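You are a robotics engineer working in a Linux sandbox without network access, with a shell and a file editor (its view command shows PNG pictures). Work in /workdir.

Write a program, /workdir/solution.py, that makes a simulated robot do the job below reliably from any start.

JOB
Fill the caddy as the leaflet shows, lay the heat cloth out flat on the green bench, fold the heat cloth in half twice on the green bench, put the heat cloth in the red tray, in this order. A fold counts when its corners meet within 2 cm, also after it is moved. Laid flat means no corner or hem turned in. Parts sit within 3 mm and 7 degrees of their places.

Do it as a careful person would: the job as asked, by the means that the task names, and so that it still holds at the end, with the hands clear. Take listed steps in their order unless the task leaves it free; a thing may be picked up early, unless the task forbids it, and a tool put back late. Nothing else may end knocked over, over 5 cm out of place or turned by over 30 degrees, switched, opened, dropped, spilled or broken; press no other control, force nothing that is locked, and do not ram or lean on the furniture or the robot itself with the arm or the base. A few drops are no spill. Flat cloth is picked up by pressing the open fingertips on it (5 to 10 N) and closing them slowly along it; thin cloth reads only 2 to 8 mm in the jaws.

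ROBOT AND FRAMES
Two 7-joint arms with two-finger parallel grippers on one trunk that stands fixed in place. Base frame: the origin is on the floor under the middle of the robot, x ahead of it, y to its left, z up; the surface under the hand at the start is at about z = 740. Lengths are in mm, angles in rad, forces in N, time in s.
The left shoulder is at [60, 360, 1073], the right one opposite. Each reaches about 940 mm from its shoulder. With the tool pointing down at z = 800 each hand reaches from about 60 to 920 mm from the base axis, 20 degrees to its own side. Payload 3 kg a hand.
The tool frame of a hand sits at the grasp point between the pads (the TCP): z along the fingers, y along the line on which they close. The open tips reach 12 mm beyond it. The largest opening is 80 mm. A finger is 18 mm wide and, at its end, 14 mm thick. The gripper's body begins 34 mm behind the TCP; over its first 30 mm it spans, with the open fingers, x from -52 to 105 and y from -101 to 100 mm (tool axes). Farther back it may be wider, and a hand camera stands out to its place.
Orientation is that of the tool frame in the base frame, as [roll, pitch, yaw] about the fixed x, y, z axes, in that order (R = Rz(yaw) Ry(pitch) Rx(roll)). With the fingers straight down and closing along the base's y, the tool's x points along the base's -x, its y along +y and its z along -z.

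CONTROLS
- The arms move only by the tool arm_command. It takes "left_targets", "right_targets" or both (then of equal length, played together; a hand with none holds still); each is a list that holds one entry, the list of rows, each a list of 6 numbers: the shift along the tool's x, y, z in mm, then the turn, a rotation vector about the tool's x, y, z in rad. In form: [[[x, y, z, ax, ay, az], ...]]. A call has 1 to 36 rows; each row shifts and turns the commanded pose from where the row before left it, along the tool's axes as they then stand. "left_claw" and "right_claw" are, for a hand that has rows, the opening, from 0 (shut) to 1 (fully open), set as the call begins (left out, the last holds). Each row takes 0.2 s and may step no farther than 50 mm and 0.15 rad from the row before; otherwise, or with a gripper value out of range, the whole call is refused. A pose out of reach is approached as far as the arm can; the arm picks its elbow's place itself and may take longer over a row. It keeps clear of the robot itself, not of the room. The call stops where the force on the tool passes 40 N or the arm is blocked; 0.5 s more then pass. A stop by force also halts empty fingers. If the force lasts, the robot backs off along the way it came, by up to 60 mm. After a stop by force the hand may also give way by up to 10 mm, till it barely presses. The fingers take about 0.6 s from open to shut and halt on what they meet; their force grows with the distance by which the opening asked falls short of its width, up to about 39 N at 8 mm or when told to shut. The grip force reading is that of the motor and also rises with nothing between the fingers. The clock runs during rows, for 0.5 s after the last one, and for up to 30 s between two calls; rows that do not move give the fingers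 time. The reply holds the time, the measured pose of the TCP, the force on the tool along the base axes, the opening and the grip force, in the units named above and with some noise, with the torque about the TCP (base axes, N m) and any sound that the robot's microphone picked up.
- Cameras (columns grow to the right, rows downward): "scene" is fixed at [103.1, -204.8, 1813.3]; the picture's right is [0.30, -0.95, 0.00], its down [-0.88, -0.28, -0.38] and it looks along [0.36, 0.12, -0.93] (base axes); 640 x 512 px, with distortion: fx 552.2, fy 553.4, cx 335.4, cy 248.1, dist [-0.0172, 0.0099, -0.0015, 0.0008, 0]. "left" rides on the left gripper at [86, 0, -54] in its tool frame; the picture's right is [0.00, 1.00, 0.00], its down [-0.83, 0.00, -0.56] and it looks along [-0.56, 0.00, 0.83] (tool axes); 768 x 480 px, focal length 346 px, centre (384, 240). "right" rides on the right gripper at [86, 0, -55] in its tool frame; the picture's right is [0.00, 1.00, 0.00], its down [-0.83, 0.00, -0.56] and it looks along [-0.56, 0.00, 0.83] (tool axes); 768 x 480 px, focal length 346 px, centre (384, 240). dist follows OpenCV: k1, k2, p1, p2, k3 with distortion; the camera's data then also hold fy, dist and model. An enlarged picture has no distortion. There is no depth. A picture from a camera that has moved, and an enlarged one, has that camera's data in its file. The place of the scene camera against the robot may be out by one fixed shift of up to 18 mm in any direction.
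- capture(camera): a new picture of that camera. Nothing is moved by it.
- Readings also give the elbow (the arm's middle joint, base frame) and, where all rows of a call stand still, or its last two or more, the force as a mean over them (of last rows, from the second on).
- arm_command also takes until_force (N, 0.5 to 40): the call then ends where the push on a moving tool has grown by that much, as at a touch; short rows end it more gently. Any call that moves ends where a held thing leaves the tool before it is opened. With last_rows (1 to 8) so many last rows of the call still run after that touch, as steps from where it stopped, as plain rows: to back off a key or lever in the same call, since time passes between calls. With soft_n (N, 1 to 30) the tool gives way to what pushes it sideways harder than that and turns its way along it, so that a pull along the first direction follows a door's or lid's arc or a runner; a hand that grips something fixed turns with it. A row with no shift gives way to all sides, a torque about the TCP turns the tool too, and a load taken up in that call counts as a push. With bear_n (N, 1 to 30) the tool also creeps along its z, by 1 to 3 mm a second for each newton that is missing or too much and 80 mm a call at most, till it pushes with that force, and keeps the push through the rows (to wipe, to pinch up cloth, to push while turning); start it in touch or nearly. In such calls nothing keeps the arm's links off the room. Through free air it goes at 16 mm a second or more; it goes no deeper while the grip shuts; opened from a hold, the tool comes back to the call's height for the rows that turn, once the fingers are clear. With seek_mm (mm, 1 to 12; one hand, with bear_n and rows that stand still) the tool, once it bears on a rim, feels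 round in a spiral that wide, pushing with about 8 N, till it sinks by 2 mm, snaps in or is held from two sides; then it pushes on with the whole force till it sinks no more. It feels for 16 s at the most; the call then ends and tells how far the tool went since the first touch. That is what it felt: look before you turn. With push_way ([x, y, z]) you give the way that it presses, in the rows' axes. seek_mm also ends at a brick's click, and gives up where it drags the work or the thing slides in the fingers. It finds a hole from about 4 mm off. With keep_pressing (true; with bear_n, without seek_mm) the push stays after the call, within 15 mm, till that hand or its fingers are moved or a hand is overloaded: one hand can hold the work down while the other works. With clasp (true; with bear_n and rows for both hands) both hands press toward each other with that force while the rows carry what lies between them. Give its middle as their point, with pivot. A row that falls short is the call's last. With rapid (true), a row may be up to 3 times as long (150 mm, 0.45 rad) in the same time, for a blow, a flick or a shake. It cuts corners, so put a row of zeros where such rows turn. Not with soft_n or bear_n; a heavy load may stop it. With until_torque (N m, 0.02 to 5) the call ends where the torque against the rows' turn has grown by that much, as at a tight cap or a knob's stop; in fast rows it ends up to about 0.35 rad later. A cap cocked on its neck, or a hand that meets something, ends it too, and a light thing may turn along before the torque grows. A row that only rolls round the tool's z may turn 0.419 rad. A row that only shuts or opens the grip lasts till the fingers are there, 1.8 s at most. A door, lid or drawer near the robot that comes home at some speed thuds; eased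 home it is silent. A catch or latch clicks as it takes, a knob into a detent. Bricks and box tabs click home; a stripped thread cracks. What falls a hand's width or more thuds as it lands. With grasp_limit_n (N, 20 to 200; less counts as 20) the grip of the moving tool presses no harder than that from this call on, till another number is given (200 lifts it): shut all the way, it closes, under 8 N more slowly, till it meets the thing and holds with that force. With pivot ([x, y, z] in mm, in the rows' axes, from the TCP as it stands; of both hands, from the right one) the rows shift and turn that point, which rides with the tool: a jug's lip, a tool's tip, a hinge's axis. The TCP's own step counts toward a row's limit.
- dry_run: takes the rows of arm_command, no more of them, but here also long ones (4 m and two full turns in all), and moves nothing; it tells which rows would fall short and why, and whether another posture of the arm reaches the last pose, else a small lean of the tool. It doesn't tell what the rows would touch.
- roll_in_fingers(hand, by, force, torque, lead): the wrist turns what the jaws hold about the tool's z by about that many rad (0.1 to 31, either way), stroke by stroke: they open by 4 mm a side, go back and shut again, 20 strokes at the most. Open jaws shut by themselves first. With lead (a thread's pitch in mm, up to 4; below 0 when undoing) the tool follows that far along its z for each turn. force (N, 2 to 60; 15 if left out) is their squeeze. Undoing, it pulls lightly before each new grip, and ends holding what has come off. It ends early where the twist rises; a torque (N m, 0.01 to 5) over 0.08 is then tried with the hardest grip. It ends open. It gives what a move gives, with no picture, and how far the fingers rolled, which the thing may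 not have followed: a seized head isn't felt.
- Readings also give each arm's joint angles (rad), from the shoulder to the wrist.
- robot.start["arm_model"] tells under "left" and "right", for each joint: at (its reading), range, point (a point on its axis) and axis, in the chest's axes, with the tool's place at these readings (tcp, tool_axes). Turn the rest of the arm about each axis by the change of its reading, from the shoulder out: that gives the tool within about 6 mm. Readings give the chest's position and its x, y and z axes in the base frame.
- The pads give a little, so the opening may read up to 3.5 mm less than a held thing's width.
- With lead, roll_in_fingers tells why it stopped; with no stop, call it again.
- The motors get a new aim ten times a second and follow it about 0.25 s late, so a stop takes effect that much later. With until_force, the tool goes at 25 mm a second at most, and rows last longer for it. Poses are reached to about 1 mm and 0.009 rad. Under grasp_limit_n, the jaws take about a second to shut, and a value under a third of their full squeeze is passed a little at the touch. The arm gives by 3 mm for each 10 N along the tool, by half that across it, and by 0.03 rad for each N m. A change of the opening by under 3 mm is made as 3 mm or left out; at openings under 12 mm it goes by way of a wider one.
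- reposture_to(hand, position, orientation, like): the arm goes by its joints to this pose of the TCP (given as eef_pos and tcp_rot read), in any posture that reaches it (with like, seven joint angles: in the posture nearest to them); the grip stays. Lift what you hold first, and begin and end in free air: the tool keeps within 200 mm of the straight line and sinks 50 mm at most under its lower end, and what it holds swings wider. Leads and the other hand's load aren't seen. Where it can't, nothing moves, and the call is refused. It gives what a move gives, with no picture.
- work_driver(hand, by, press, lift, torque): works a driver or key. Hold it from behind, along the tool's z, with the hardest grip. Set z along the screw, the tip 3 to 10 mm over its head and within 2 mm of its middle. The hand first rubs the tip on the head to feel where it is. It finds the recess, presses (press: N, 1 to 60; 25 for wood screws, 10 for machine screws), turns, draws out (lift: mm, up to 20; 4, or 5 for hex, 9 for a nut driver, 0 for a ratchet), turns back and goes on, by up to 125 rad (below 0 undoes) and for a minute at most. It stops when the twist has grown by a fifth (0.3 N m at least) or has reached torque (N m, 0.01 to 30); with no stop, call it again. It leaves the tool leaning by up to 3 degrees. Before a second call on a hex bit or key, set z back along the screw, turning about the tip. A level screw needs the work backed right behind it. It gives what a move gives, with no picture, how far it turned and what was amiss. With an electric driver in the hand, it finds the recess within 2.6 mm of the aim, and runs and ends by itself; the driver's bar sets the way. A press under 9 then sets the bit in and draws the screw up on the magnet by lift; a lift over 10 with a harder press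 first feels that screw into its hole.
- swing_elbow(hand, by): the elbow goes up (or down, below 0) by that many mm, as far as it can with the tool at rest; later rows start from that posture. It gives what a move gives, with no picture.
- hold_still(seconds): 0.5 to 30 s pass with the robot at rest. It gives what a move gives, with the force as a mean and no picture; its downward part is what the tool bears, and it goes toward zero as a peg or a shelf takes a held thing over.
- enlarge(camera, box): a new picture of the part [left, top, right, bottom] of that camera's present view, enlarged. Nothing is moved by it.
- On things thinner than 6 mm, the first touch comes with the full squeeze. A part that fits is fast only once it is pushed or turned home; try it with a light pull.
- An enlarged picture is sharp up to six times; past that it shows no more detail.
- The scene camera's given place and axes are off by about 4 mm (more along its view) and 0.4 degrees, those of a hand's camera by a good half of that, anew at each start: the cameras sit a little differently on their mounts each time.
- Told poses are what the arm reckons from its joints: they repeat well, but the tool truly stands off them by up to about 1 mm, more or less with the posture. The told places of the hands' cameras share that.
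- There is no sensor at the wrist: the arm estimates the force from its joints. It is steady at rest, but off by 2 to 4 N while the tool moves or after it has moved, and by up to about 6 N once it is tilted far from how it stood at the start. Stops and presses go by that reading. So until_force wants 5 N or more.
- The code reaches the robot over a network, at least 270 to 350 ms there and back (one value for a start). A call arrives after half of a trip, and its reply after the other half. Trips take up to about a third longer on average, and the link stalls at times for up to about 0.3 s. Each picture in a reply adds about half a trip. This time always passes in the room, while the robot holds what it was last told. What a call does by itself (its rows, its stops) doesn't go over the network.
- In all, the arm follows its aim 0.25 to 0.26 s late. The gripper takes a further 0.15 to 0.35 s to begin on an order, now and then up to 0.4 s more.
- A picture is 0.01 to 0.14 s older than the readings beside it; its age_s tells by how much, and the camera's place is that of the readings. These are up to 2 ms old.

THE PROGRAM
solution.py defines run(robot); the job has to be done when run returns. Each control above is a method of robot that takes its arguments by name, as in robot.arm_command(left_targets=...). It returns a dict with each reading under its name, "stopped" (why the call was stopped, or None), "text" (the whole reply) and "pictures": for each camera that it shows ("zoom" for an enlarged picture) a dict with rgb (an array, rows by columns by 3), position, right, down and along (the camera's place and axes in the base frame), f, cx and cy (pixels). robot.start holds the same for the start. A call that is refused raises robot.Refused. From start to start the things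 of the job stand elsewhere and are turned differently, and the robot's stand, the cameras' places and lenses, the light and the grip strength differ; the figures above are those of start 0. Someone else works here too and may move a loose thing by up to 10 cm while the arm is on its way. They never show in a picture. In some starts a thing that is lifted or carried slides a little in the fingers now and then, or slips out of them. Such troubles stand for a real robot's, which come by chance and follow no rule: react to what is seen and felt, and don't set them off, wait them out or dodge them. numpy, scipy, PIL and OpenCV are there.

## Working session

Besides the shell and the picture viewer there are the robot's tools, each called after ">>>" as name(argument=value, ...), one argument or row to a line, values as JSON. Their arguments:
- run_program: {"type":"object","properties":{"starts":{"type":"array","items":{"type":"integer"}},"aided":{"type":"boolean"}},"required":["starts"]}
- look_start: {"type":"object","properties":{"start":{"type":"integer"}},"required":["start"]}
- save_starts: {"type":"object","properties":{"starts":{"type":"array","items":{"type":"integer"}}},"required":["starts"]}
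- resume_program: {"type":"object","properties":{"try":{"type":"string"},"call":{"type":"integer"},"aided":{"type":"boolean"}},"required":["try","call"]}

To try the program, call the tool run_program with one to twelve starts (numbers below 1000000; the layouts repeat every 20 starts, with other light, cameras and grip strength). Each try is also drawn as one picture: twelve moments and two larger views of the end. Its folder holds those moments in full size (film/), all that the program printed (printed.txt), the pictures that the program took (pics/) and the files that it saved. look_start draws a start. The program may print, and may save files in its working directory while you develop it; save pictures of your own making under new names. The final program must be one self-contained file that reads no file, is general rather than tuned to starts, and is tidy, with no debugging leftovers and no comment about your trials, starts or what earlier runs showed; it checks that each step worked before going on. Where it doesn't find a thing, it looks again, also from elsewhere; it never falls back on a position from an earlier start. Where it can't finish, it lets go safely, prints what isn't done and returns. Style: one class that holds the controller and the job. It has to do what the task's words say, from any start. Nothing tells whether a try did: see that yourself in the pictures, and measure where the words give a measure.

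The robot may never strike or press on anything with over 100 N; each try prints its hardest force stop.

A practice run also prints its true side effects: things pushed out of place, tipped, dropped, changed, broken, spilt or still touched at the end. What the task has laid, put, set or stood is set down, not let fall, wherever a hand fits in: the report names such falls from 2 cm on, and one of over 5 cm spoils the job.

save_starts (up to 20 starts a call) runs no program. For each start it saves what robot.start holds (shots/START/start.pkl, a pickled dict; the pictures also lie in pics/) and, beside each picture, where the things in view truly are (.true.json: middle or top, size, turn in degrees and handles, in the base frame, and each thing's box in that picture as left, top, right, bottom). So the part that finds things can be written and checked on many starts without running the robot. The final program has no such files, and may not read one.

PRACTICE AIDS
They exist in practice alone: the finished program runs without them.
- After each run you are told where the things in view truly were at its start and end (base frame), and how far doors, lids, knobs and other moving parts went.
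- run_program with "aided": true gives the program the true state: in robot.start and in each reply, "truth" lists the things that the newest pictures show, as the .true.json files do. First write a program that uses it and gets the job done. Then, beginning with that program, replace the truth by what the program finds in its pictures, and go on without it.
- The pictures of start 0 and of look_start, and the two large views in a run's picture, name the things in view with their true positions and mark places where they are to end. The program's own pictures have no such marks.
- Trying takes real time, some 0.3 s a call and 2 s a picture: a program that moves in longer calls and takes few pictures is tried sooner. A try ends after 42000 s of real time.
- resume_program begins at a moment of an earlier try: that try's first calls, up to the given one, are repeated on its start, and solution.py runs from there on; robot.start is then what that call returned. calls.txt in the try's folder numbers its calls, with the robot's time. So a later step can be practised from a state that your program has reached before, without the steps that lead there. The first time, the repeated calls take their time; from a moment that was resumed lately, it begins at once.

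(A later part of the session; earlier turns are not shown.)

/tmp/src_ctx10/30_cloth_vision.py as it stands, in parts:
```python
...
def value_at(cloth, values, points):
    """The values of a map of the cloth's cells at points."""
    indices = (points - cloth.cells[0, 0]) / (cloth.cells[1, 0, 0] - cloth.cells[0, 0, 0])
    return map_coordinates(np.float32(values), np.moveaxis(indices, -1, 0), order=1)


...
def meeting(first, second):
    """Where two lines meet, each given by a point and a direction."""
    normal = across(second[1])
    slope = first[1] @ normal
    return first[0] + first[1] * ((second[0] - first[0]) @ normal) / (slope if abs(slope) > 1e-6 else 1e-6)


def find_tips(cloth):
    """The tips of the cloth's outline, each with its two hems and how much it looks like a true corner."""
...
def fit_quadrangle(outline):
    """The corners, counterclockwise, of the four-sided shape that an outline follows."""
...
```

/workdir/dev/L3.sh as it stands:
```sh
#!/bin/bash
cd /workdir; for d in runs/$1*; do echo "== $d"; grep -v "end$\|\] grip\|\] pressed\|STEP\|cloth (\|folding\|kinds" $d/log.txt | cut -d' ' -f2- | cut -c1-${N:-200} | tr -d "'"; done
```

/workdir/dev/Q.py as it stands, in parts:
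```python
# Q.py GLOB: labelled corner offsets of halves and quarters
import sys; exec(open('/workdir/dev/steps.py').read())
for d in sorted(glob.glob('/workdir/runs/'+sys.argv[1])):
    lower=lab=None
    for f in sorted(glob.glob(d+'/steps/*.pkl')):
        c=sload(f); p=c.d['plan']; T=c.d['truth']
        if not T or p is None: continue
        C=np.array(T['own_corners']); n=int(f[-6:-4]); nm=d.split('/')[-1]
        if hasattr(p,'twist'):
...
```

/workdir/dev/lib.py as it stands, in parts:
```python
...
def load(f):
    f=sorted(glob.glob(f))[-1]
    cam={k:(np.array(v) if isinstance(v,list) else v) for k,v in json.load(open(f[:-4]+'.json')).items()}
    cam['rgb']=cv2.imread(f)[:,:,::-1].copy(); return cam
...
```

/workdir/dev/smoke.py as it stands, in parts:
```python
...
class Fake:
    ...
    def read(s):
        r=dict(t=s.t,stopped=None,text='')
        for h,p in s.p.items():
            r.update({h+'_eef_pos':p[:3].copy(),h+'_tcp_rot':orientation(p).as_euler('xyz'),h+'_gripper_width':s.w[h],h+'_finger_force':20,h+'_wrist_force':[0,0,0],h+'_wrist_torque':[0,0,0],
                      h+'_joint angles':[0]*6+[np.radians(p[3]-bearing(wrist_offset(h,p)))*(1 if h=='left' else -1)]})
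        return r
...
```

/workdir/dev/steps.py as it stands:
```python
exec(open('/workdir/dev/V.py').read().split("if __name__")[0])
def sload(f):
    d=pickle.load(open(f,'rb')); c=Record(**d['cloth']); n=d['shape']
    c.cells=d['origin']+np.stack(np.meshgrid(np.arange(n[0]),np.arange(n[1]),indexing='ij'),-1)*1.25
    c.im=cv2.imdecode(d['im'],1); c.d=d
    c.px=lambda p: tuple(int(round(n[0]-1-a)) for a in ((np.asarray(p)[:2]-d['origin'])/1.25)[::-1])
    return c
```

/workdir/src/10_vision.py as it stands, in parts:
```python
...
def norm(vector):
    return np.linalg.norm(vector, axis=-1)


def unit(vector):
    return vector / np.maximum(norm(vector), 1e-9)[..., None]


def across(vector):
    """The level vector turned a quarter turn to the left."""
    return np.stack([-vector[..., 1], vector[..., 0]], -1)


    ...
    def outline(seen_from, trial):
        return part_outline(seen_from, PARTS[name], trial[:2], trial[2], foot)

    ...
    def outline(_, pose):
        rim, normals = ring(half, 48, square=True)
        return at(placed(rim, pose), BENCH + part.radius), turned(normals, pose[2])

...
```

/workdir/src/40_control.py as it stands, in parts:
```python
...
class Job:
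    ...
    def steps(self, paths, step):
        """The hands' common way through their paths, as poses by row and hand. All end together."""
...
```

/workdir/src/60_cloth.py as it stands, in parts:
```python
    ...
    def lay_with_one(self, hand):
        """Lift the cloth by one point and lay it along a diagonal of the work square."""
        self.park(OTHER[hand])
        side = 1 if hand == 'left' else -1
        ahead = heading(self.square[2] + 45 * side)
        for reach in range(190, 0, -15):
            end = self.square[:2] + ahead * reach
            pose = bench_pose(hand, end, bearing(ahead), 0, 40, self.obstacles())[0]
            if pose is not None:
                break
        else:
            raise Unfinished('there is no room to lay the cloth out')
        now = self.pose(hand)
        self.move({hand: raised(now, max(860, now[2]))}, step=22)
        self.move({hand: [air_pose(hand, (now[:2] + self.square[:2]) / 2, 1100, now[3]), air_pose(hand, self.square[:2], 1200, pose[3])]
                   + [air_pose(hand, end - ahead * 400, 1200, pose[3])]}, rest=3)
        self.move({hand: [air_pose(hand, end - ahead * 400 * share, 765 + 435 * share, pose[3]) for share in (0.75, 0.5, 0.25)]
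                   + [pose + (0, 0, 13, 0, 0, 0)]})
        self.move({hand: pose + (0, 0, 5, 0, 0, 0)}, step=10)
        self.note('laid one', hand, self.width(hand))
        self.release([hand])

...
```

View /workdir/v/m.png

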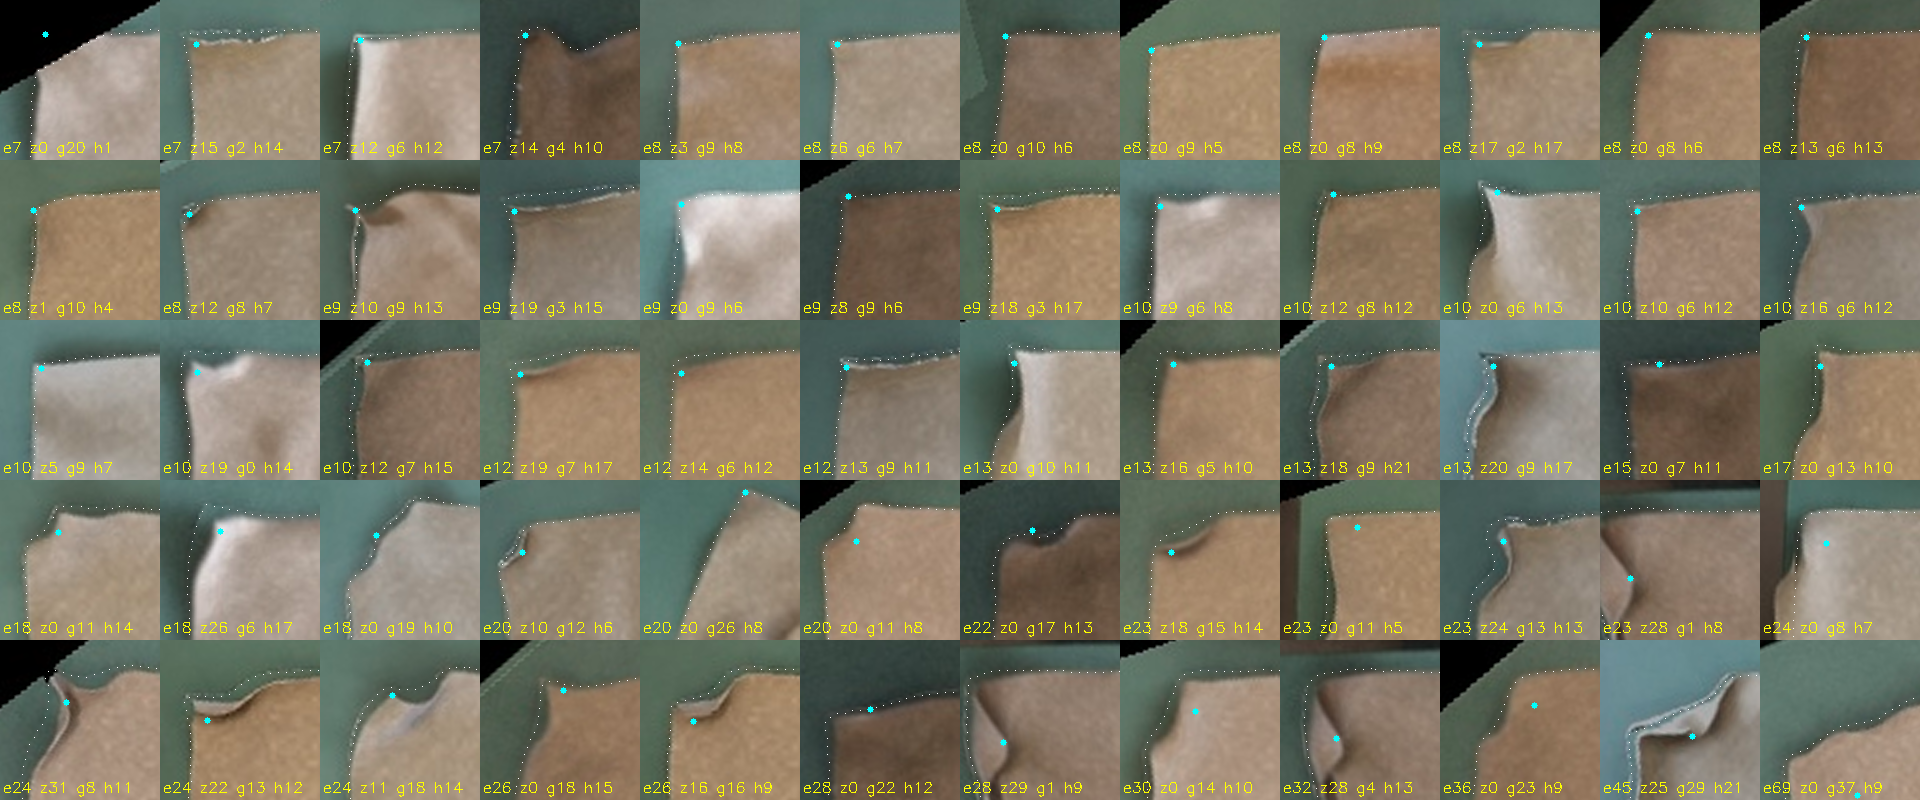

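```bash
cd /workdir && python - <<'E'
exec(open('/workdir/dev/steps.py').read())
import re
pick={}
for d in sorted(glob.glob('/workdir/runs/088_start*')):
    F=sorted(glob.glob(d+'/steps/*.pkl')); S=[sload(f) for f in F]; L=open(d+'/log.txt').read()
    for n,(a,b) in enumerate(zip(S,S[1:])):
        p=a.d['plan']
        if p is None or hasattr(p,'stroke') or hasattr(p,'path'): continue
        k=sorted(x.kind[:2] for x in p.pinches.values())
        if k[0]=='fo': continue
        seg=L[L.index(f'STEP {n+1} '):L.index(f'STEP {n+2} ')]
        m=re.search(r'\] lay (-?1) (\d+)',seg); t=re.search(r'taut ([\d.]+)',seg)
        if not m or 'laid one' in seg: continue
        flip=a.share>0.8 and int(m.group(2)) in range(125,0,-12)
        A=np.array(a.d['truth']['own_corners']) if a.d['truth'] else None
        dist=[int(norm(A[:,:2]-x.place).min()) for x in p.pinches.values()] if A is not None else []
        pick.setdefault((' '.join(k)+(' retry' if 'retry' in seg else ''),flip),[]).append(f"{d[-3:]}:{n+1} {a.share:.2f}>{b.share:.2f}")
for k in sorted(pick): print(k,len(pick[k]),' | '.join(pick[k][:14]))
E
```

```text
('bl bl', np.False_) 1 118:24 0.54>0.83
('bl co', np.False_) 1 131:1 0.39>0.52
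('bl co', True) 1 118:8 0.93>1.01
('bl st', np.False_) 8 118:19 0.28>0.44 | 118:23 0.26>0.54 | 118:27 0.21>0.47 | 119:34 0.27>0.30 | 124:19 0.47>0.58 | 124:29 0.19>0.53 | 130:56 0.47>0.57 | 131:16 0.35>0.97
('bl st', True) 1 124:46 1.01>0.96
('co co', np.False_) 2 124:2 0.68>1.02 | 129:7 0.96>1.02
('co st', np.False_) 12 118:1 0.38>0.94 | 119:2 0.55>1.01 | 124:1 0.33>0.68 | 126:2 0.56>0.80 | 127:2 0.64>0.79 | 128:1 0.35>0.90 | 128:4 0.82>0.85 | 129:1 0.34>0.89 | 130:1 0.31>0.53 | 130:2 0.53>0.89 | 130:48 0.50>0.50 | 132:2 0.47>0.90
('co st', True) 8 118:5 0.99>0.93 | 118:34 0.85>0.96 | 127:10 0.99>0.93 | 128:12 0.90>1.01 | 129:12 1.03>1.01 | 129:17 0.98>0.93 | 130:66 0.99>0.92 | 132:5 0.96>0.93
('co st retry', np.False_) 3 119:1 0.34>0.55 | 126:1 0.38>0.56 | 127:1 0.28>0.64
('st st', np.False_) 43 118:13 0.43>0.51 | 118:14 0.51>0.48 | 118:15 0.48>0.49 | 118:17 0.35>0.56 | 119:8 0.50>0.49 | 119:9 0.49>0.53 | 119:10 0.53>1.00 | 119:17 0.28>0.26 | 119:18 0.26>0.27 | 119:19 0.27>0.42 | 119:20 0.42>0.81 | 119:35 0.30>0.47 | 119:36 0.47>0.92 | 120:1 0.39>0.40
('st st', True) 14 119:25 0.88>0.97 | 119:45 0.98>0.83 | 119:54 0.98>0.97 | 120:25 0.92>0.96 | 120:30 0.98>0.96 | 124:42 0.91>0.89 | 129:9 1.01>0.91 | 130:7 0.92>0.88 | 130:11 0.94>0.92 | 130:20 0.94>0.89 | 130:24 1.01>0.89 | 130:39 0.93>0.85 | 130:63 0.92>0.84 | 131:18 0.98>0.90
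('st st retry', np.False_) 5 118:21 0.24>0.33 | 124:16 0.54>0.42 | 124:35 0.97>0.90 | 130:49 0.50>0.46 | 131:10 0.72>0.74
('st st retry', True) 2 120:6 0.98>0.99 | 131:9 0.88>0.72
('st up', np.False_) 1 118:28 0.47>0.86
('st up retry', np.False_) 1 131:2 0.52>0.92
```

```bash
cd /workdir; python - <<'E'
exec(open('/workdir/dev/steps.py').read())
def local(outline,q,i):
    lines=[]
    for o in (q[i-1],q[i-3]):
        w=unit(o-q[i]); al=(outline-q[i])@w; ins=(outline-q[i])@across(w); m=(al>42)&(al<115)&(abs(ins)<25)
        s,t=np.polyfit(al[m],ins[m],1) if m.sum()>10 else (0,0)
        lines.append((q[i]+across(w)*t,unit(w+across(w)*s)))
    return meeting(*lines)
R=[]
for f in sorted(glob.glob('/workdir/runs/088_start*/steps/*.pkl')):
    c=sload(f); T=c.d['truth']
    if not T or c.share<0.96: continue
    C=np.array(T['own_corners']); q=fit_quadrangle(c.outline); tr=KDTree(c.outline); tips=find_tips(c)
    for i,x in enumerate(q):
        j=norm(C[:,:2]-x).argmin(); g,k=tr.query(x); y=local(c.outline,q,i); g2,k=tr.query(y); inw=unit(q.mean(0)-x)
        hid=norm(c.outline[norm(c.outline-y)<60]-C[j,:2]).min(initial=99); tip=c.outline[(c.outline@-inw).argmax()]
        t=min(tips,key=lambda t:norm(t.place-x))
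        R.append((norm(C[j,:2]-tip),norm(C[j,:2]-y),C[j,2]-741,g,g2*(value_at(c,c.mask,y[None])[0]<.5),t.bend,t.blunt,t.angle))
R=np.array(R)
for nm,m in (('fine',(R[:,0]<6)&(R[:,2]<6)),('up',(R[:,0]<9)&(R[:,2]>=8)),('under',(R[:,0]>9)&(R[:,2]<5)&(R[:,1]>12)),('over',(R[:,0]>9)&(R[:,2]>=8))):
    print(nm,m.sum(),[tuple(np.percentile(R[m,k],(3,15,50,85,97)).round().astype(int).tolist()) for k in range(3,8)])
print(R[(R[:,0]>9)&(R[:,2]<5)].round().astype(int))
E
grep -n "move (\|reset\|can_follow" runs/088_start130/log.txt | cut -c1-330 | tr -d "'" | head; grep -B1 -A3 "STEP 16 \|STEP 18 " runs/088_start12[78]/log.txt | cut -c1-250 | tr -d "'" | head -20
```

```text
fine 246 [(1, 2, 4, 7, 10), (0, 0, 2, 5, 9), (1, 1, 1, 2, 4), (1, 1, 2, 4, 6), (78, 88, 95, 106, 113)]
up 170 [(1, 1, 4, 7, 9), (0, 0, 3, 6, 10), (1, 1, 1, 3, 5), (0, 1, 2, 4, 6), (59, 80, 90, 103, 109)]
under 26 [(4, 5, 15, 44, 85), (2, 4, 6, 19, 51), (1, 1, 2, 3, 5), (1, 1, 2, 5, 2599), (23, 89, 112, 128, 132)]
over 29 [(1, 2, 5, 13, 20), (0, 0, 4, 16, 18), (1, 1, 4, 5, 6), (1, 3, 4, 15, 19), (46, 62, 93, 116, 133)]
[[  17   26    0   11   17    4    2  129]
 [  18    7    0   20   17    1    2  125]
 [  18   17    0    7    6    1    3   99]
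 [  18   19    0    4    6    1    2   97]
 [  18   18    0    4    5    1    1   95]
 [  18   18    0    4    6    1    2   98]
 [  22   24    0   22    0    1    1  100]
 [  16   17    0   17   11    5    6  109]
 [  10   26    0   23   24    3    3  134]
 [  10   18    0   18    7    2    2   91]
 [  10   18    0   18    7    2    1   93]
 [  16   33    0   23   18    2    3  124]
 [  16   20    0    8    4    1    5  113]
 [  15   19    0    6    4    1    5  112]
 [  15   19    0    6    4    1    5  112]
 [  10   15    0    5    6    3    2   82]
 [  10   15    0    5    6    3    2   82]
 [ 158  200    0  114  114    1 4187   22]
 [  11   24    0   11   18    5    1  128]
 [  12   24    0   12   17    5    2  128]
 [  71   67    1   61    2    1    2  124]
 [  15   10    0   17   23    1    1  125]
 [  39   39    0   51    9    2    4  124]
 [  40   42    0   37    2    1    1  119]
 [  42   43    0   41    5    2    1  116]
 [ 106  105    0   75   30    1 2070   23]
 [  11   11    0   13    6    2    2   80]
 [  15   11    0   11    1    1    3  104]
 [  19   33    0   14   18    2    2  121]
 [  16   38    0   16   22    2    5  132]]
38:[445] move ([left hand out of reach, approached as far as the arm can: row 6 (row 6: the arm would meet the other arm; short by 12.0 mm and 0.052 rad)], [(left, ([ 453.,  -19., 1039.,  -54.,   -0.,   -0.]), ([ 537.,   20., 1120.,  -95.,    0.,    0.])), (right, ([ 544., -153., 1050.,  123.,   -0.,   -0.]), ([ 523., -140
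68:[674] can_follow no
69:[674] can_follow no
77:[731] can_follow no
94:[834] can_follow no
95:[834] can_follow no
96:[834] can_follow no
103:[888] can_follow no
104:[888] can_follow no
105:[888] can_follow no
runs/088_start127/log.txt-[1204] STEP 15 [[719.0, -242.0, 751.0], [407.0, -340.0, 753.0], [307.0, -37.0, 755.0], [616.0, 70.0, 753.0]] None
runs/088_start127/log.txt:[1218] STEP 16 [[719.0, -242.0, 751.0], [407.0, -340.0, 753.0], [307.0, -37.0, 755.0], [616.0, 70.0, 753.0]] {right: (([ 372., -185.,  752.,   19.,    0.,    0.]), 40), left: (([ 662.,  -86.,  752., -161.,    0.,    0.])
runs/088_start127/log.txt-[1218] square [ 510. -140.   20.] 54.5 [ 437. -525.    0.] ATTEMPT 1
runs/088_start127/log.txt-[1245] cloth (([ 517.77, -135.54]), (1.024075987144169))
runs/088_start127/log.txt-[1245] flaws []
runs/088_start127/log.txt-[1245] STEP 17 [[719.0, -242.0, 751.0], [407.0, -340.0, 753.0], [307.0, -37.0, 755.0], [616.0, 70.0, 753.0]] None
runs/088_start127/log.txt:[1259] STEP 18 [[719.0, -242.0, 751.0], [407.0, -340.0, 753.0], [307.0, -37.0, 755.0], [616.0, 70.0, 753.0]] {right: (([ 372., -185.,  752.,   19.,    0.,    0.]), 40), left: (([ 662.,  -86.,  752., -161.,    0.,    0.])
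runs/088_start127/log.txt-[1259] square [ 510. -140.   20.] 54.5 [ 437. -525.    0.] ATTEMPT 2
runs/088_start127/log.txt-[1286] cloth (([ 517.94, -135.44]), (1.024119031221304))
runs/088_start127/log.txt-[1286] flaws []
--
runs/088_start128/log.txt-[1130] STEP 15 [[697.0, -117.0, 746.0], [368.0, -115.0, 753.0], [362.0, 208.0, 741.0], [688.0, 218.0, 750.0]] None
runs/088_start128/log.txt:[1144] STEP 16 [[697.0, -117.0, 746.0], [368.0, -115.0, 753.0], [362.0, 208.0, 741.0], [688.0, 218.0, 750.0]] {right: (([377.,  45., 752.,   1.,   0.,   0.]), 40), left: (([ 678.,   52.,  752., -179.,    0.,    0.]), 40)
runs/088_start128/log.txt-[1144] can_follow no
runs/088_start128/log.txt-[1144] can_follow no
runs/088_start128/log.txt-[1144] can_follow no
--
runs/088_start128/log.txt-[1190] STEP 17 [[697.0, -117.0, 746.0], [368.0, -115.0, 753.0], [362.0, 208.0, 741.0], [688.0, 218.0, 750.0]] None
runs/088_start128/log.txt:[1204] STEP 18 [[697.0, -117.0, 746.0], [368.0, -115.0, 753.0], [362.0, 208.0, 741.0], [688.0, 218.0, 750.0]] {right: (([377.,  45., 752.,   1.,   0.,   0.]), 40), left: (([ 678.,   51.,  752., -179.,    0.,    0.]), 40)
runs/088_start128/log.txt-[1204] halve to [530.    10.   -88.59] [ 332.2  -333.62]
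```

```bash
cd /workdir && python - <<'E'
exec(open('/workdir/dev/steps.py').read())
R=[];seen=set()
for f in sorted(glob.glob('/workdir/runs/088_start*/steps/*.pkl')):
    c=sload(f); T=c.d['truth']
    if not T or c.share<0.96: continue
    C=np.array(T['own_corners']); q=fit_quadrangle(c.outline); o=c.outline; n=len(o)
    ti=[(o@unit(x-q.mean(0))).argmax() for x in q]; rough=np.zeros(4); L=norm(o[ti]-np.roll(o[ti],1,0)); Q=norm(q-np.roll(q,1,0))
    for i in range(4):
        p=o[(ti[i]+np.arange(2,(ti[i-3]-ti[i])%n-1))%n]; w=unit(q[i-3]-q[i]); al=(p-q[i])@w; ins=(p-q[i])@across(w)
        r=abs(ins-np.polyval(np.polyfit(al,ins,2),al))
        rough[i]=max(rough[i],r[al<110].max(initial=0)); rough[i-3]=max(rough[i-3],r[al>220].max(initial=0))
    for i,x in enumerate(q):
        j=norm(C[:,:2]-x).argmin(); key=(f.split('/')[-3],j,*(C[j]//6))
        if key in seen: continue
        seen.add(key)
        R.append((norm(C[j,:2]-o[ti[i]]),norm(C[j,:2]-x),C[j,2]-741,rough[i],min(L[i],L[i-3]),min(Q[i],Q[i-3]),norm(o-x).min(),min(norm(C[j,:2]-C[j-1,:2]),norm(C[j,:2]-C[j-3,:2]))))
R=np.array(R)
for nm,m in (('fine',(R[:,0]<6)&(R[:,2]<6)&(R[:,7]>319)),('short',(R[:,0]<6)&(R[:,2]<6)&(R[:,7]<=319)),('up',(R[:,0]<9)&(R[:,2]>=8)),('under',(R[:,0]>9)&(R[:,2]<5)),('over',(R[:,0]>9)&(R[:,2]>=8))):
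    print(nm,m.sum(),[tuple(np.percentile(R[m,k],(3,15,50,85,97)).round(1).tolist()) for k in range(3,7)])
print(R[(R[:,0]>9)&(R[:,2]<5)&(R[:,3]<5.5)].round(1))
E
python - <<'E'
import pickle,glob,numpy as np
exec(open('/workdir/dev/V.py').read().split("if __name__")[0])
last=None
for f in sorted(glob.glob('/workdir/runs/088_start130/views/*.pkl')):
    d=pickle.load(open(f,'rb'))
    for t in d['truth'] or []:
        if 'leaflet' in str(t.get('name')):
            p=np.round(t.get('middle') or t.get('top'))[:2].tolist()
            if p!=last: print(f[-7:],d['t'],p,t.get('turn')); last=p
print(d['known'])
E
```

```text
fine 60 [(1.0, 1.3, 2.1, 3.2, 4.4), (315.2, 320.4, 326.6, 331.0, 333.0), (318.4, 322.3, 330.1, 335.9, 338.2), (0.8, 2.1, 4.5, 7.2, 8.9)]
short 56 [(1.0, 1.4, 2.6, 7.3, 11.0), (273.9, 293.4, 313.2, 318.9, 328.8), (298.4, 308.1, 326.5, 331.5, 335.6), (0.8, 1.8, 4.2, 8.0, 13.3)]
up 61 [(1.5, 1.9, 3.2, 7.1, 10.0), (293.1, 310.2, 320.3, 328.6, 332.1), (297.6, 307.9, 323.7, 331.3, 335.0), (0.5, 1.3, 4.0, 7.0, 9.5)]
under 23 [(1.4, 3.6, 8.9, 12.3, 48.6), (262.3, 280.2, 309.9, 313.9, 316.4), (311.3, 315.4, 322.8, 329.2, 360.1), (5.3, 8.9, 17.3, 46.8, 88.4)]
over 20 [(3.1, 4.4, 7.4, 11.0, 12.5), (298.4, 303.8, 316.5, 323.3, 329.2), (284.4, 303.3, 319.9, 329.6, 330.8), (0.6, 1.3, 5.2, 13.7, 22.9)]
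[[ 17.7  15.6   0.    5.4 293.5 309.    6.7 295.3]
 [ 15.8  23.3   0.    5.5 303.8 315.2  17.3 280. ]
 [  9.8  28.6   0.    5.5 312.7 329.5  18.  303.1]
 [ 15.9  23.7   0.    1.  313.9 325.3   8.2 304.1]
 [ 14.6  20.7   0.    1.7 313.9 320.2   6.1 302.4]
 [ 70.5 122.    1.    3.5 262.9 320.9  60.8 238.6]
 [ 10.8  17.3   0.    3.6 313.3 328.6  12.5 311. ]
 [ 15.2  25.4   0.    3.1 316.3 327.9  10.5 301.2]]AttributeError: 'NoneType' object has no attribute 'rint'

The above exception was the direct cause of the following exception:

Traceback (most recent call last):
  File "<stdin>", line 8, in <module>
TypeError: loop of ufunc does not support argument 0 of type NoneType which has no callable rint method
```

```bash
cd /workdir && python - <<'E'
import pickle,glob,numpy as np
exec(open('/workdir/dev/V.py').read().split("if __name__")[0])
last=None
for f in sorted(glob.glob('/workdir/runs/088_start130/views/*.pkl')):
    d=pickle.load(open(f,'rb'))
    for t in d['truth'] or []:
        if 'leaflet' in str(t.get('name')):
            p=[(k,np.round(v).tolist()) for k,v in t.items() if k not in ('name','box') and isinstance(v,(list,float,int)) and np.size(v)<4 and k!='size']
            if p!=last: print(f[-7:],d['t'],p); last=p
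print(d['known'])
E
```

```text
002.pkl 12.2 [('centre', [709.0, 362.0, 873.0]), ('yaw', -87.0), ('tilt', 0), ('foot_top_z', [740.0, 1005.0])]
054.pkl 597.9 [('centre', [742.0, 364.0, 873.0]), ('yaw', -81.0), ('tilt', 0), ('foot_top_z', [740.0, 1005.0])]
078.pkl 866.7 [('centre', [743.0, 366.0, 873.0]), ('yaw', -80.0), ('tilt', 0), ('foot_top_z', [740.0, 1005.0])]
181.pkl 2432.6 [('centre', [744.0, 366.0, 873.0]), ('yaw', -80.0), ('tilt', 0), ('foot_top_z', [740.0, 1005.0])]
255.pkl 3766.4 [('centre', [756.0, 372.0, 873.0]), ('yaw', -77.0), ('tilt', 0), ('foot_top_z', [740.0, 1005.0])]
{'caddy': array([467.34, 398.87,  87.01]), 'leaflet': array([610., 366.,   2.]), 'bench': array([[ 215., -560.],
       [ 915., -560.],
       [ 915.,  605.],
       [ 215.,  605.]]), 'tray': array([ 440., -384.,    0.])}
```

```bash
cd /workdir && python - <<'E'
import pickle,glob,numpy as np
exec(open('/workdir/dev/V.py').read().split("if __name__")[0])
for n in range(49,56):
    d=pickle.load(open(f'/workdir/runs/088_start130/views/{n:03d}.pkl','rb')); print(n,d['t'],d['pose'].round(),[t['centre'] for t in d['truth'] if 'leaflet' in t['name']])
E
sed -n 36,62p runs/088_start130/log.txt | cut -c1-260 | tr -d "'"; grep -n "^ *[0-9]* .*5[6-9][0-9]\." runs/088_start130/calls.txt | head -30 | cut -c1-150
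```

```text
49 487.7 [ 524.   96. 1136.   70.   34.   -0.] [[709.0, 362.0, 873.0]]
50 490.4 [ 554.    5. 1135.   70.   34.    0.] []
51 555.0 [ 636.   56. 1136.   70.   34.   -0.] []
52 557.6 [ 524.   96. 1136.   70.   34.   -0.] []
53 560.2 [ 555.    5. 1136.   70.   34.    0.] []
54 597.9 [ 648.   56. 1137.   70.   34.    0.] [[742.0, 364.0, 873.0]]
55 600.5 [ 536.   97. 1136.   70.   34.   -0.] []
[430] pressed [(right, (753.0), ([-0.5, -0.6,  7.5])), (left, (754.4), ([-0.2, -0.6,  6.3]))]
[440] pinch [(right, (754.0), 2.4, 26.1), (left, (755.4), 4.5, 6.3)]
[445] move ([left hand out of reach, approached as far as the arm can: row 6 (row 6: the arm would meet the other arm; short by 12.0 mm and 0.052 rad)], [(left, ([ 453.,  -19., 1039.,  -54.,   -0.,   -0.]), ([ 537.,   20., 1120.,  -95.,    0.,    0.])), (
[445] hanging (([498.45, -85.9 ]), (34.09452481593898), (161.0889505832104)) [(4.5, ([-0.3,  0.1,  0.6])), (2.4, ([-1.6, -1. , -1.9]))]
[460] taut 307.47 [(4.5, ([ 0. , -1.9, -0.7])), (2.4, ([1.1, 0.7, 0. ]))]
[460] lay -1 147 380
[469] laid [4.5, 2.4]
[490] cloth (([463.41, -49.53]), (0.5297721533516988))
[490] flaws [(([ 352., -126.]), 121, 17.0), (([501.,  77.]), 118, 31.0), (([366.,  80.]), 82, 31.0), (([378.,  -3.]), 72, 29.0), (([ 435., -194.]), 68, 8.0), (([401., 127.]), 68, 37.0), (([ 357., -217.]), 26, 14.0), (([628., -66.]), 11, 5.0)]
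[503] STEP 2 [[454.0, 72.0, 744.0], [482.0, 75.0, 741.0], [351.0, -214.0, 741.0], [630.0, -65.0, 751.0]] {right: (([ 365., -199.,  752.,   57.,    0.,    0.]), 53), left: (([ 610.,  -62.,  753., -141.,    0.,   -2.]), 36)}
[503] kinds {right: straddle, left: corner}
[510] pressed [(right, (752.9), ([-0.9, -0.2, 11.2])), (left, (753.7), ([-2.2,  1.3,  8. ]))]
[521] pinch [(right, (754.8), 2.8, 26.0), (left, (754.6), 3.5, 4.2)]
[527] hanging (([530.55, -60.25]), (-5.405866209611162), (260.05664767507864)) [(3.5, ([ 0. , -1.2,  0. ])), (2.8, ([ 0.2,  0.1, -0.4]))]
[530] taut 305.89 [(2.1, ([-0.6, -3.9, -1.5])), (2.8, ([ 0. ,  3.9, -0.3]))]
[530] lay 1 147 380
[538] laid [2.1, 2.8]
[560] cloth (([541.55, -59.88]), (0.8871384297520661))
[560] flaws [(([ 437., -191.]), 50, 6.0), (([ 392., -156.]), 33, 8.0), (([712.,  46.]), 17, 11.0), (([470., 103.]), 32, 3.0), (([ 372., -106.]), 12, 13.0)]
[573] STEP 3 [[394.0, 113.0, 741.0], [428.0, -199.0, 741.0], [676.0, -259.0, 741.0], [712.0, 47.0, 742.0]] {right: (([ 400., -120.,  758.,  118.,   16.,    0.]), 0)}
[579] pinned [(right, (756.9), ([ 1.1, -0.7,  0. ]))]
[584] stroked [(right, (756.9), ([ 0.4, -0.4,  0.2]))]
[603] cloth (([ 558.62, -114.84]), (0.8861340679522498))
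[612] cloth (([ 558.75, -114.36]), (0.8837235996326905))
[612] flaws [(([ 518., -269.]), 52, 9.0), (([669.,  58.]), 13, 7.0), (([ 441., -261.]), 12, 11.0), (([ 759., -249.]), 8, 7.0)]
[630] cloth (([ 558.92, -114.49]), (0.8837235996326905))
[630] flaws [(([ 519., -267.]), 53, 11.0), (([670.,  58.]), 13, 7.0), (([ 441., -261.]), 11, 14.0), (([ 758., -250.]), 8, 8.0)]
234:234 560.2 s arm_command
235:235 560.6 s enlarge
236:236 567.5 s arm_command
237:237 567.9 s dry_run
238:238 573.4 s arm_command
239:239 575.9 s arm_command
240:240 578.6 s arm_command
241:241 584.3 s arm_command
242:242 585.7 s arm_command
243:243 587.8 s arm_command
244:244 592.7 s arm_command
245:245 597.9 s arm_command
246:246 598.3 s enlarge
630:630 1562.2 s arm_command
631:631 1562.5 s enlarge
632:632 1564.8 s arm_command
633:633 1565.1 s enlarge
634:634 1572.3 s arm_command
635:635 1572.8 s dry_run
636:636 1576.5 s arm_command
637:637 1579.1 s arm_command
638:638 1581.8 s arm_command
639:639 1583.2 s arm_command
640:640 1585.9 s arm_command
641:641 1588.1 s arm_command
642:642 1590.3 s arm_command
643:643 1592.4 s arm_command
644:644 1595.5 s arm_command
645:645 1597.6 s arm_command
1009:1009 2563.5 s arm_command
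```

```bash
cd /workdir && grep -h "FOLDED" runs/08[78]_start*/log.txt | sed -E 's/\(\[\[.*\]\], /(/' | cut -d' ' -f3- | tr -d "'" | cut -c1-130; sed -n 128,226p src/10_vision.py
```

```text
330.0 [167.38 167.67 332.52 341.07] [0.43 0.93 3.48 4.8 ] (, [7, 8])
165.0 [163.67 165.52 175.08 177.35] [2.61 1.61 4.18 7.14] ([24])
165.0 [168.27 169.4  172.15 176.31] [0.82 6.25 7.35 7.77] ([25])
330.0 [165.39 195.67 226.47 324.4 ] [8.13 0.8  2.68 9.47] (, [7, 16])
330.0 [159.87 173.13 336.28 338.29] [2.02 0.63 4.7  5.32] (, [9, 14])
330.0 [166.82 172.16 340.31 342.53] [ 3.26 10.86 12.39  4.71] (, [12, 22])
165.0 [157.33 166.89 168.86 210.54] [19.1   1.14  7.9  19.67] ([67])
330.0 [168.94 170.66 336.79 337.3 ] [1.01 1.59 2.8  1.7 ] (, [4, 7])
165.0 [152.84 171.78 175.62 194.95] [20.14  6.41 22.75 17.59] ([37])
330.0 [166.31 169.21 326.47 346.13] [16.59  4.32  6.64  4.02] ([20, 75, 313, 325, 328, 342])
330.0 [167.17 170.36 332.53 345.51] [ 2.47 12.15  5.25  0.65] (, [8, 13])
165.0 [160.26 169.59 170.76 186.06] [ 5.14 15.8   2.99 10.87] ([22])
165.0 [164.71 170.38 171.1  178.07] [1.9  1.55 0.87 4.29] ([19])
330.0 [165.26 178.5  334.38 356.4 ] [22.46  1.58  1.04  2.53] (, [22, 53])
330.0 [169.15 169.86 337.45 358.85] [ 8.16 22.37 11.58  1.01] (, [21, 32])
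330.0 [167.26 168.07 335.25 337.34] [1.03 1.54 4.78 5.51] (, [9, 10])
330.0 [166.24 170.14 337.25 337.42] [0.9  2.49 3.26 1.2 ] (, [8, 10])
165.0 [166.23 168.48 172.02 180.37] [4.59 3.88 2.34 9.6 ] ([16])
165.0 [167.77 170.83 172.69 177.69] [1.95 1.44 8.   2.18] ([13])
330.0 [166.85 167.48 333.41 339.19] [6.7  2.15 1.03 4.44] (, [16, 23])
165.0 [160.66 164.94 181.92 183.83] [11.75  4.93  7.56 17.15] ([48])
165.0 [163.66 169.19 173.37 181.85] [ 1.59  9.97 12.41  2.54] ([23])
330.0 [168.07 168.49 334.3  342.05] [1.76 4.11 6.54 1.29] (, [7, 23])
165.0 [167.19 167.69 174.47 180.48] [3.23 3.67 2.26 8.69] ([33])
165.0 [165.06 166.3  177.78 179.14] [ 0.68  1.02  0.98 10.27] ([37])
330.0 [167.53 168.02 331.08 337.75] [2.01 0.28 0.77 3.31] (, [7, 10])
330.0 [168.75 169.28 337.61 338.93] [9.05 2.57 0.8  1.23] (, [9, 9])
165.0 [166.55 169.36 170.16 183.55] [5.14 2.77 2.11 9.62] ([19])
165.0 [166.33 169.32 174.78 178.64] [2.16 2.1  1.75 9.87] ([21])
# ---------------------------------------------------------------- pictures

def tints(rgb):
    """Per pixel: log(red/green), log(blue/green) and log(green)."""
    log = np.log(cv2.GaussianBlur(rgb, (0, 0), 0.8) + 6)
    return np.dstack([log[..., 0] - log[..., 1], log[..., 2] - log[..., 1], log[..., 1]])


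def make_view(picture, tool, opening):
    """A picture with its camera, and a mask of the pixels that the hand's own fingers leave free."""
    rgb = picture['rgb'].astype(np.float32)
    axes = np.stack([picture['right'], picture['down'], picture['along']], 1).astype(float)
    view = Record(rgb=rgb, tints=tints(rgb), told=(np.array(picture['position'], float), axes),
                  focal=picture['f'], centre=np.array([picture['cx'], picture['cy']]) - 0.5,
                  free=np.ones(rgb.shape[:2], np.float32), cast=None, maps={})
    mount(view, np.zeros(6))
    section = [(-3, 15), (17, 15), (17, -7), (29, -23), (29, -40), (8, -40), (-3, -7)]
    for side in (-1, 1):
        finger = [(x, side * (opening / 2 + y), z) for x in (-13, 13) for y, z in section]
        hide(view, tool[0] + tool[1].apply(finger))
    return view


def hide(view, points):
    """Leave the part of a picture that a convex thing covers out of all measuring."""
    if ((points - view.position) @ view.axes[:, 2]).min() > 5:
        cv2.fillConvexPoly(view.free, cv2.convexHull(project(view, points).astype(np.int32)), 0)


def mount(view, error):
    """Set the camera's place from the told one and its mounting error (shift in mm, turn in rad)."""
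    position, axes = view.told
    view.position = position + axes @ error[:3]
    view.axes = axes @ Rotation.from_rotvec(error[3:]).as_matrix()


def project(view, points):
    local = (points - view.position) @ view.axes
    return view.centre + view.focal * local[..., :2] / np.maximum(local[..., 2:], 1.0)


def unproject(view, pixels, height):
    """Where the rays through the pixels meet the level plane at that height."""
    rays = at((pixels - view.centre) / view.focal, 1.0) @ view.axes.T
    reach = (height - view.position[2]) / np.minimum(rays[..., 2], -1e-3)
    return view.position[:2] + rays[..., :2] * reach[..., None]


def sample(view, image, points):
    """The image's values at points of the room; zero outside the picture."""
    pixels = project(view, points).astype(np.float32).reshape(-1, 2)
    padded = np.concatenate([pixels, np.zeros((-len(pixels) % 1024, 2), np.float32)])
    values = cv2.remap(image, padded.reshape(-1, 1024, 2), None, cv2.INTER_LINEAR)
    return values.reshape(len(padded), -1)[:len(pixels)].reshape(points.shape[:-1] + image.shape[2:])


def colour_cast(views):
    """The tints of the bench, which fills most of the work area, where it mirrors the sky least."""
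    area = at(grid((380, -250), (700, 500), 6), BENCH)
    seen = np.concatenate([sample(v, v.tints, area)[sample(v, v.free, area) > 0.99] for v in views])
    rough = np.median(seen[seen[:, 0] < np.percentile(seen[:, 0], 40)], 0)
    seen = seen[(np.abs(seen - rough) < (0.15, 0.3, 9)).all(1)]
    return np.median(seen[seen[:, 1] < np.percentile(seen[:, 1], 30)], 0)


def coloured(view, name):
    """Per pixel, from 0 to 1, how well it has the named colour."""
    if name not in view.maps:
        low, high = np.array(COLOURS[name]).T
        relative = view.tints - view.cast
        inside = np.minimum(relative - low, high - relative) / (0.06, 0.06, 0.2) + 0.5
        glare = (view.rgb[..., :2].min(-1) > 249) * (name in ('block', 'candle', 'cloth', 'paper'))
        view.maps[name] = np.clip(inside.min(-1), glare, 1).astype(np.float32)
    return view.maps[name]


def blend(views, name, points):
    """The mean match with a colour at the points over the views, and how many views see them."""
    seen = [sample(v, v.free, points) for v in views]
    total = sum(sample(v, coloured(v, name), points) * s for v, s in zip(views, seen))
    return total / np.maximum(sum(seen), 0.5), sum(seen)


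def grown(mask, radius):
    """A mask grown by a radius in cells, or shrunk where that is negative."""
    if radius < 0:
        return ~grown(~mask, -radius)
    return cv2.distanceTransform(np.uint8(~mask), cv2.DIST_L2, cv2.DIST_MASK_PRECISE) <= radius


def opened(mask, radius):
    return grown(grown(mask, -radius), radius)


def largest(mask):
    """The largest connected part of a mask."""
    count, labels, stats, _ = cv2.connectedComponentsWithStats(np.uint8(mask))
    return labels == 1 + stats[1:, cv2.CC_STAT_AREA].argmax() if count > 1 else mask
```

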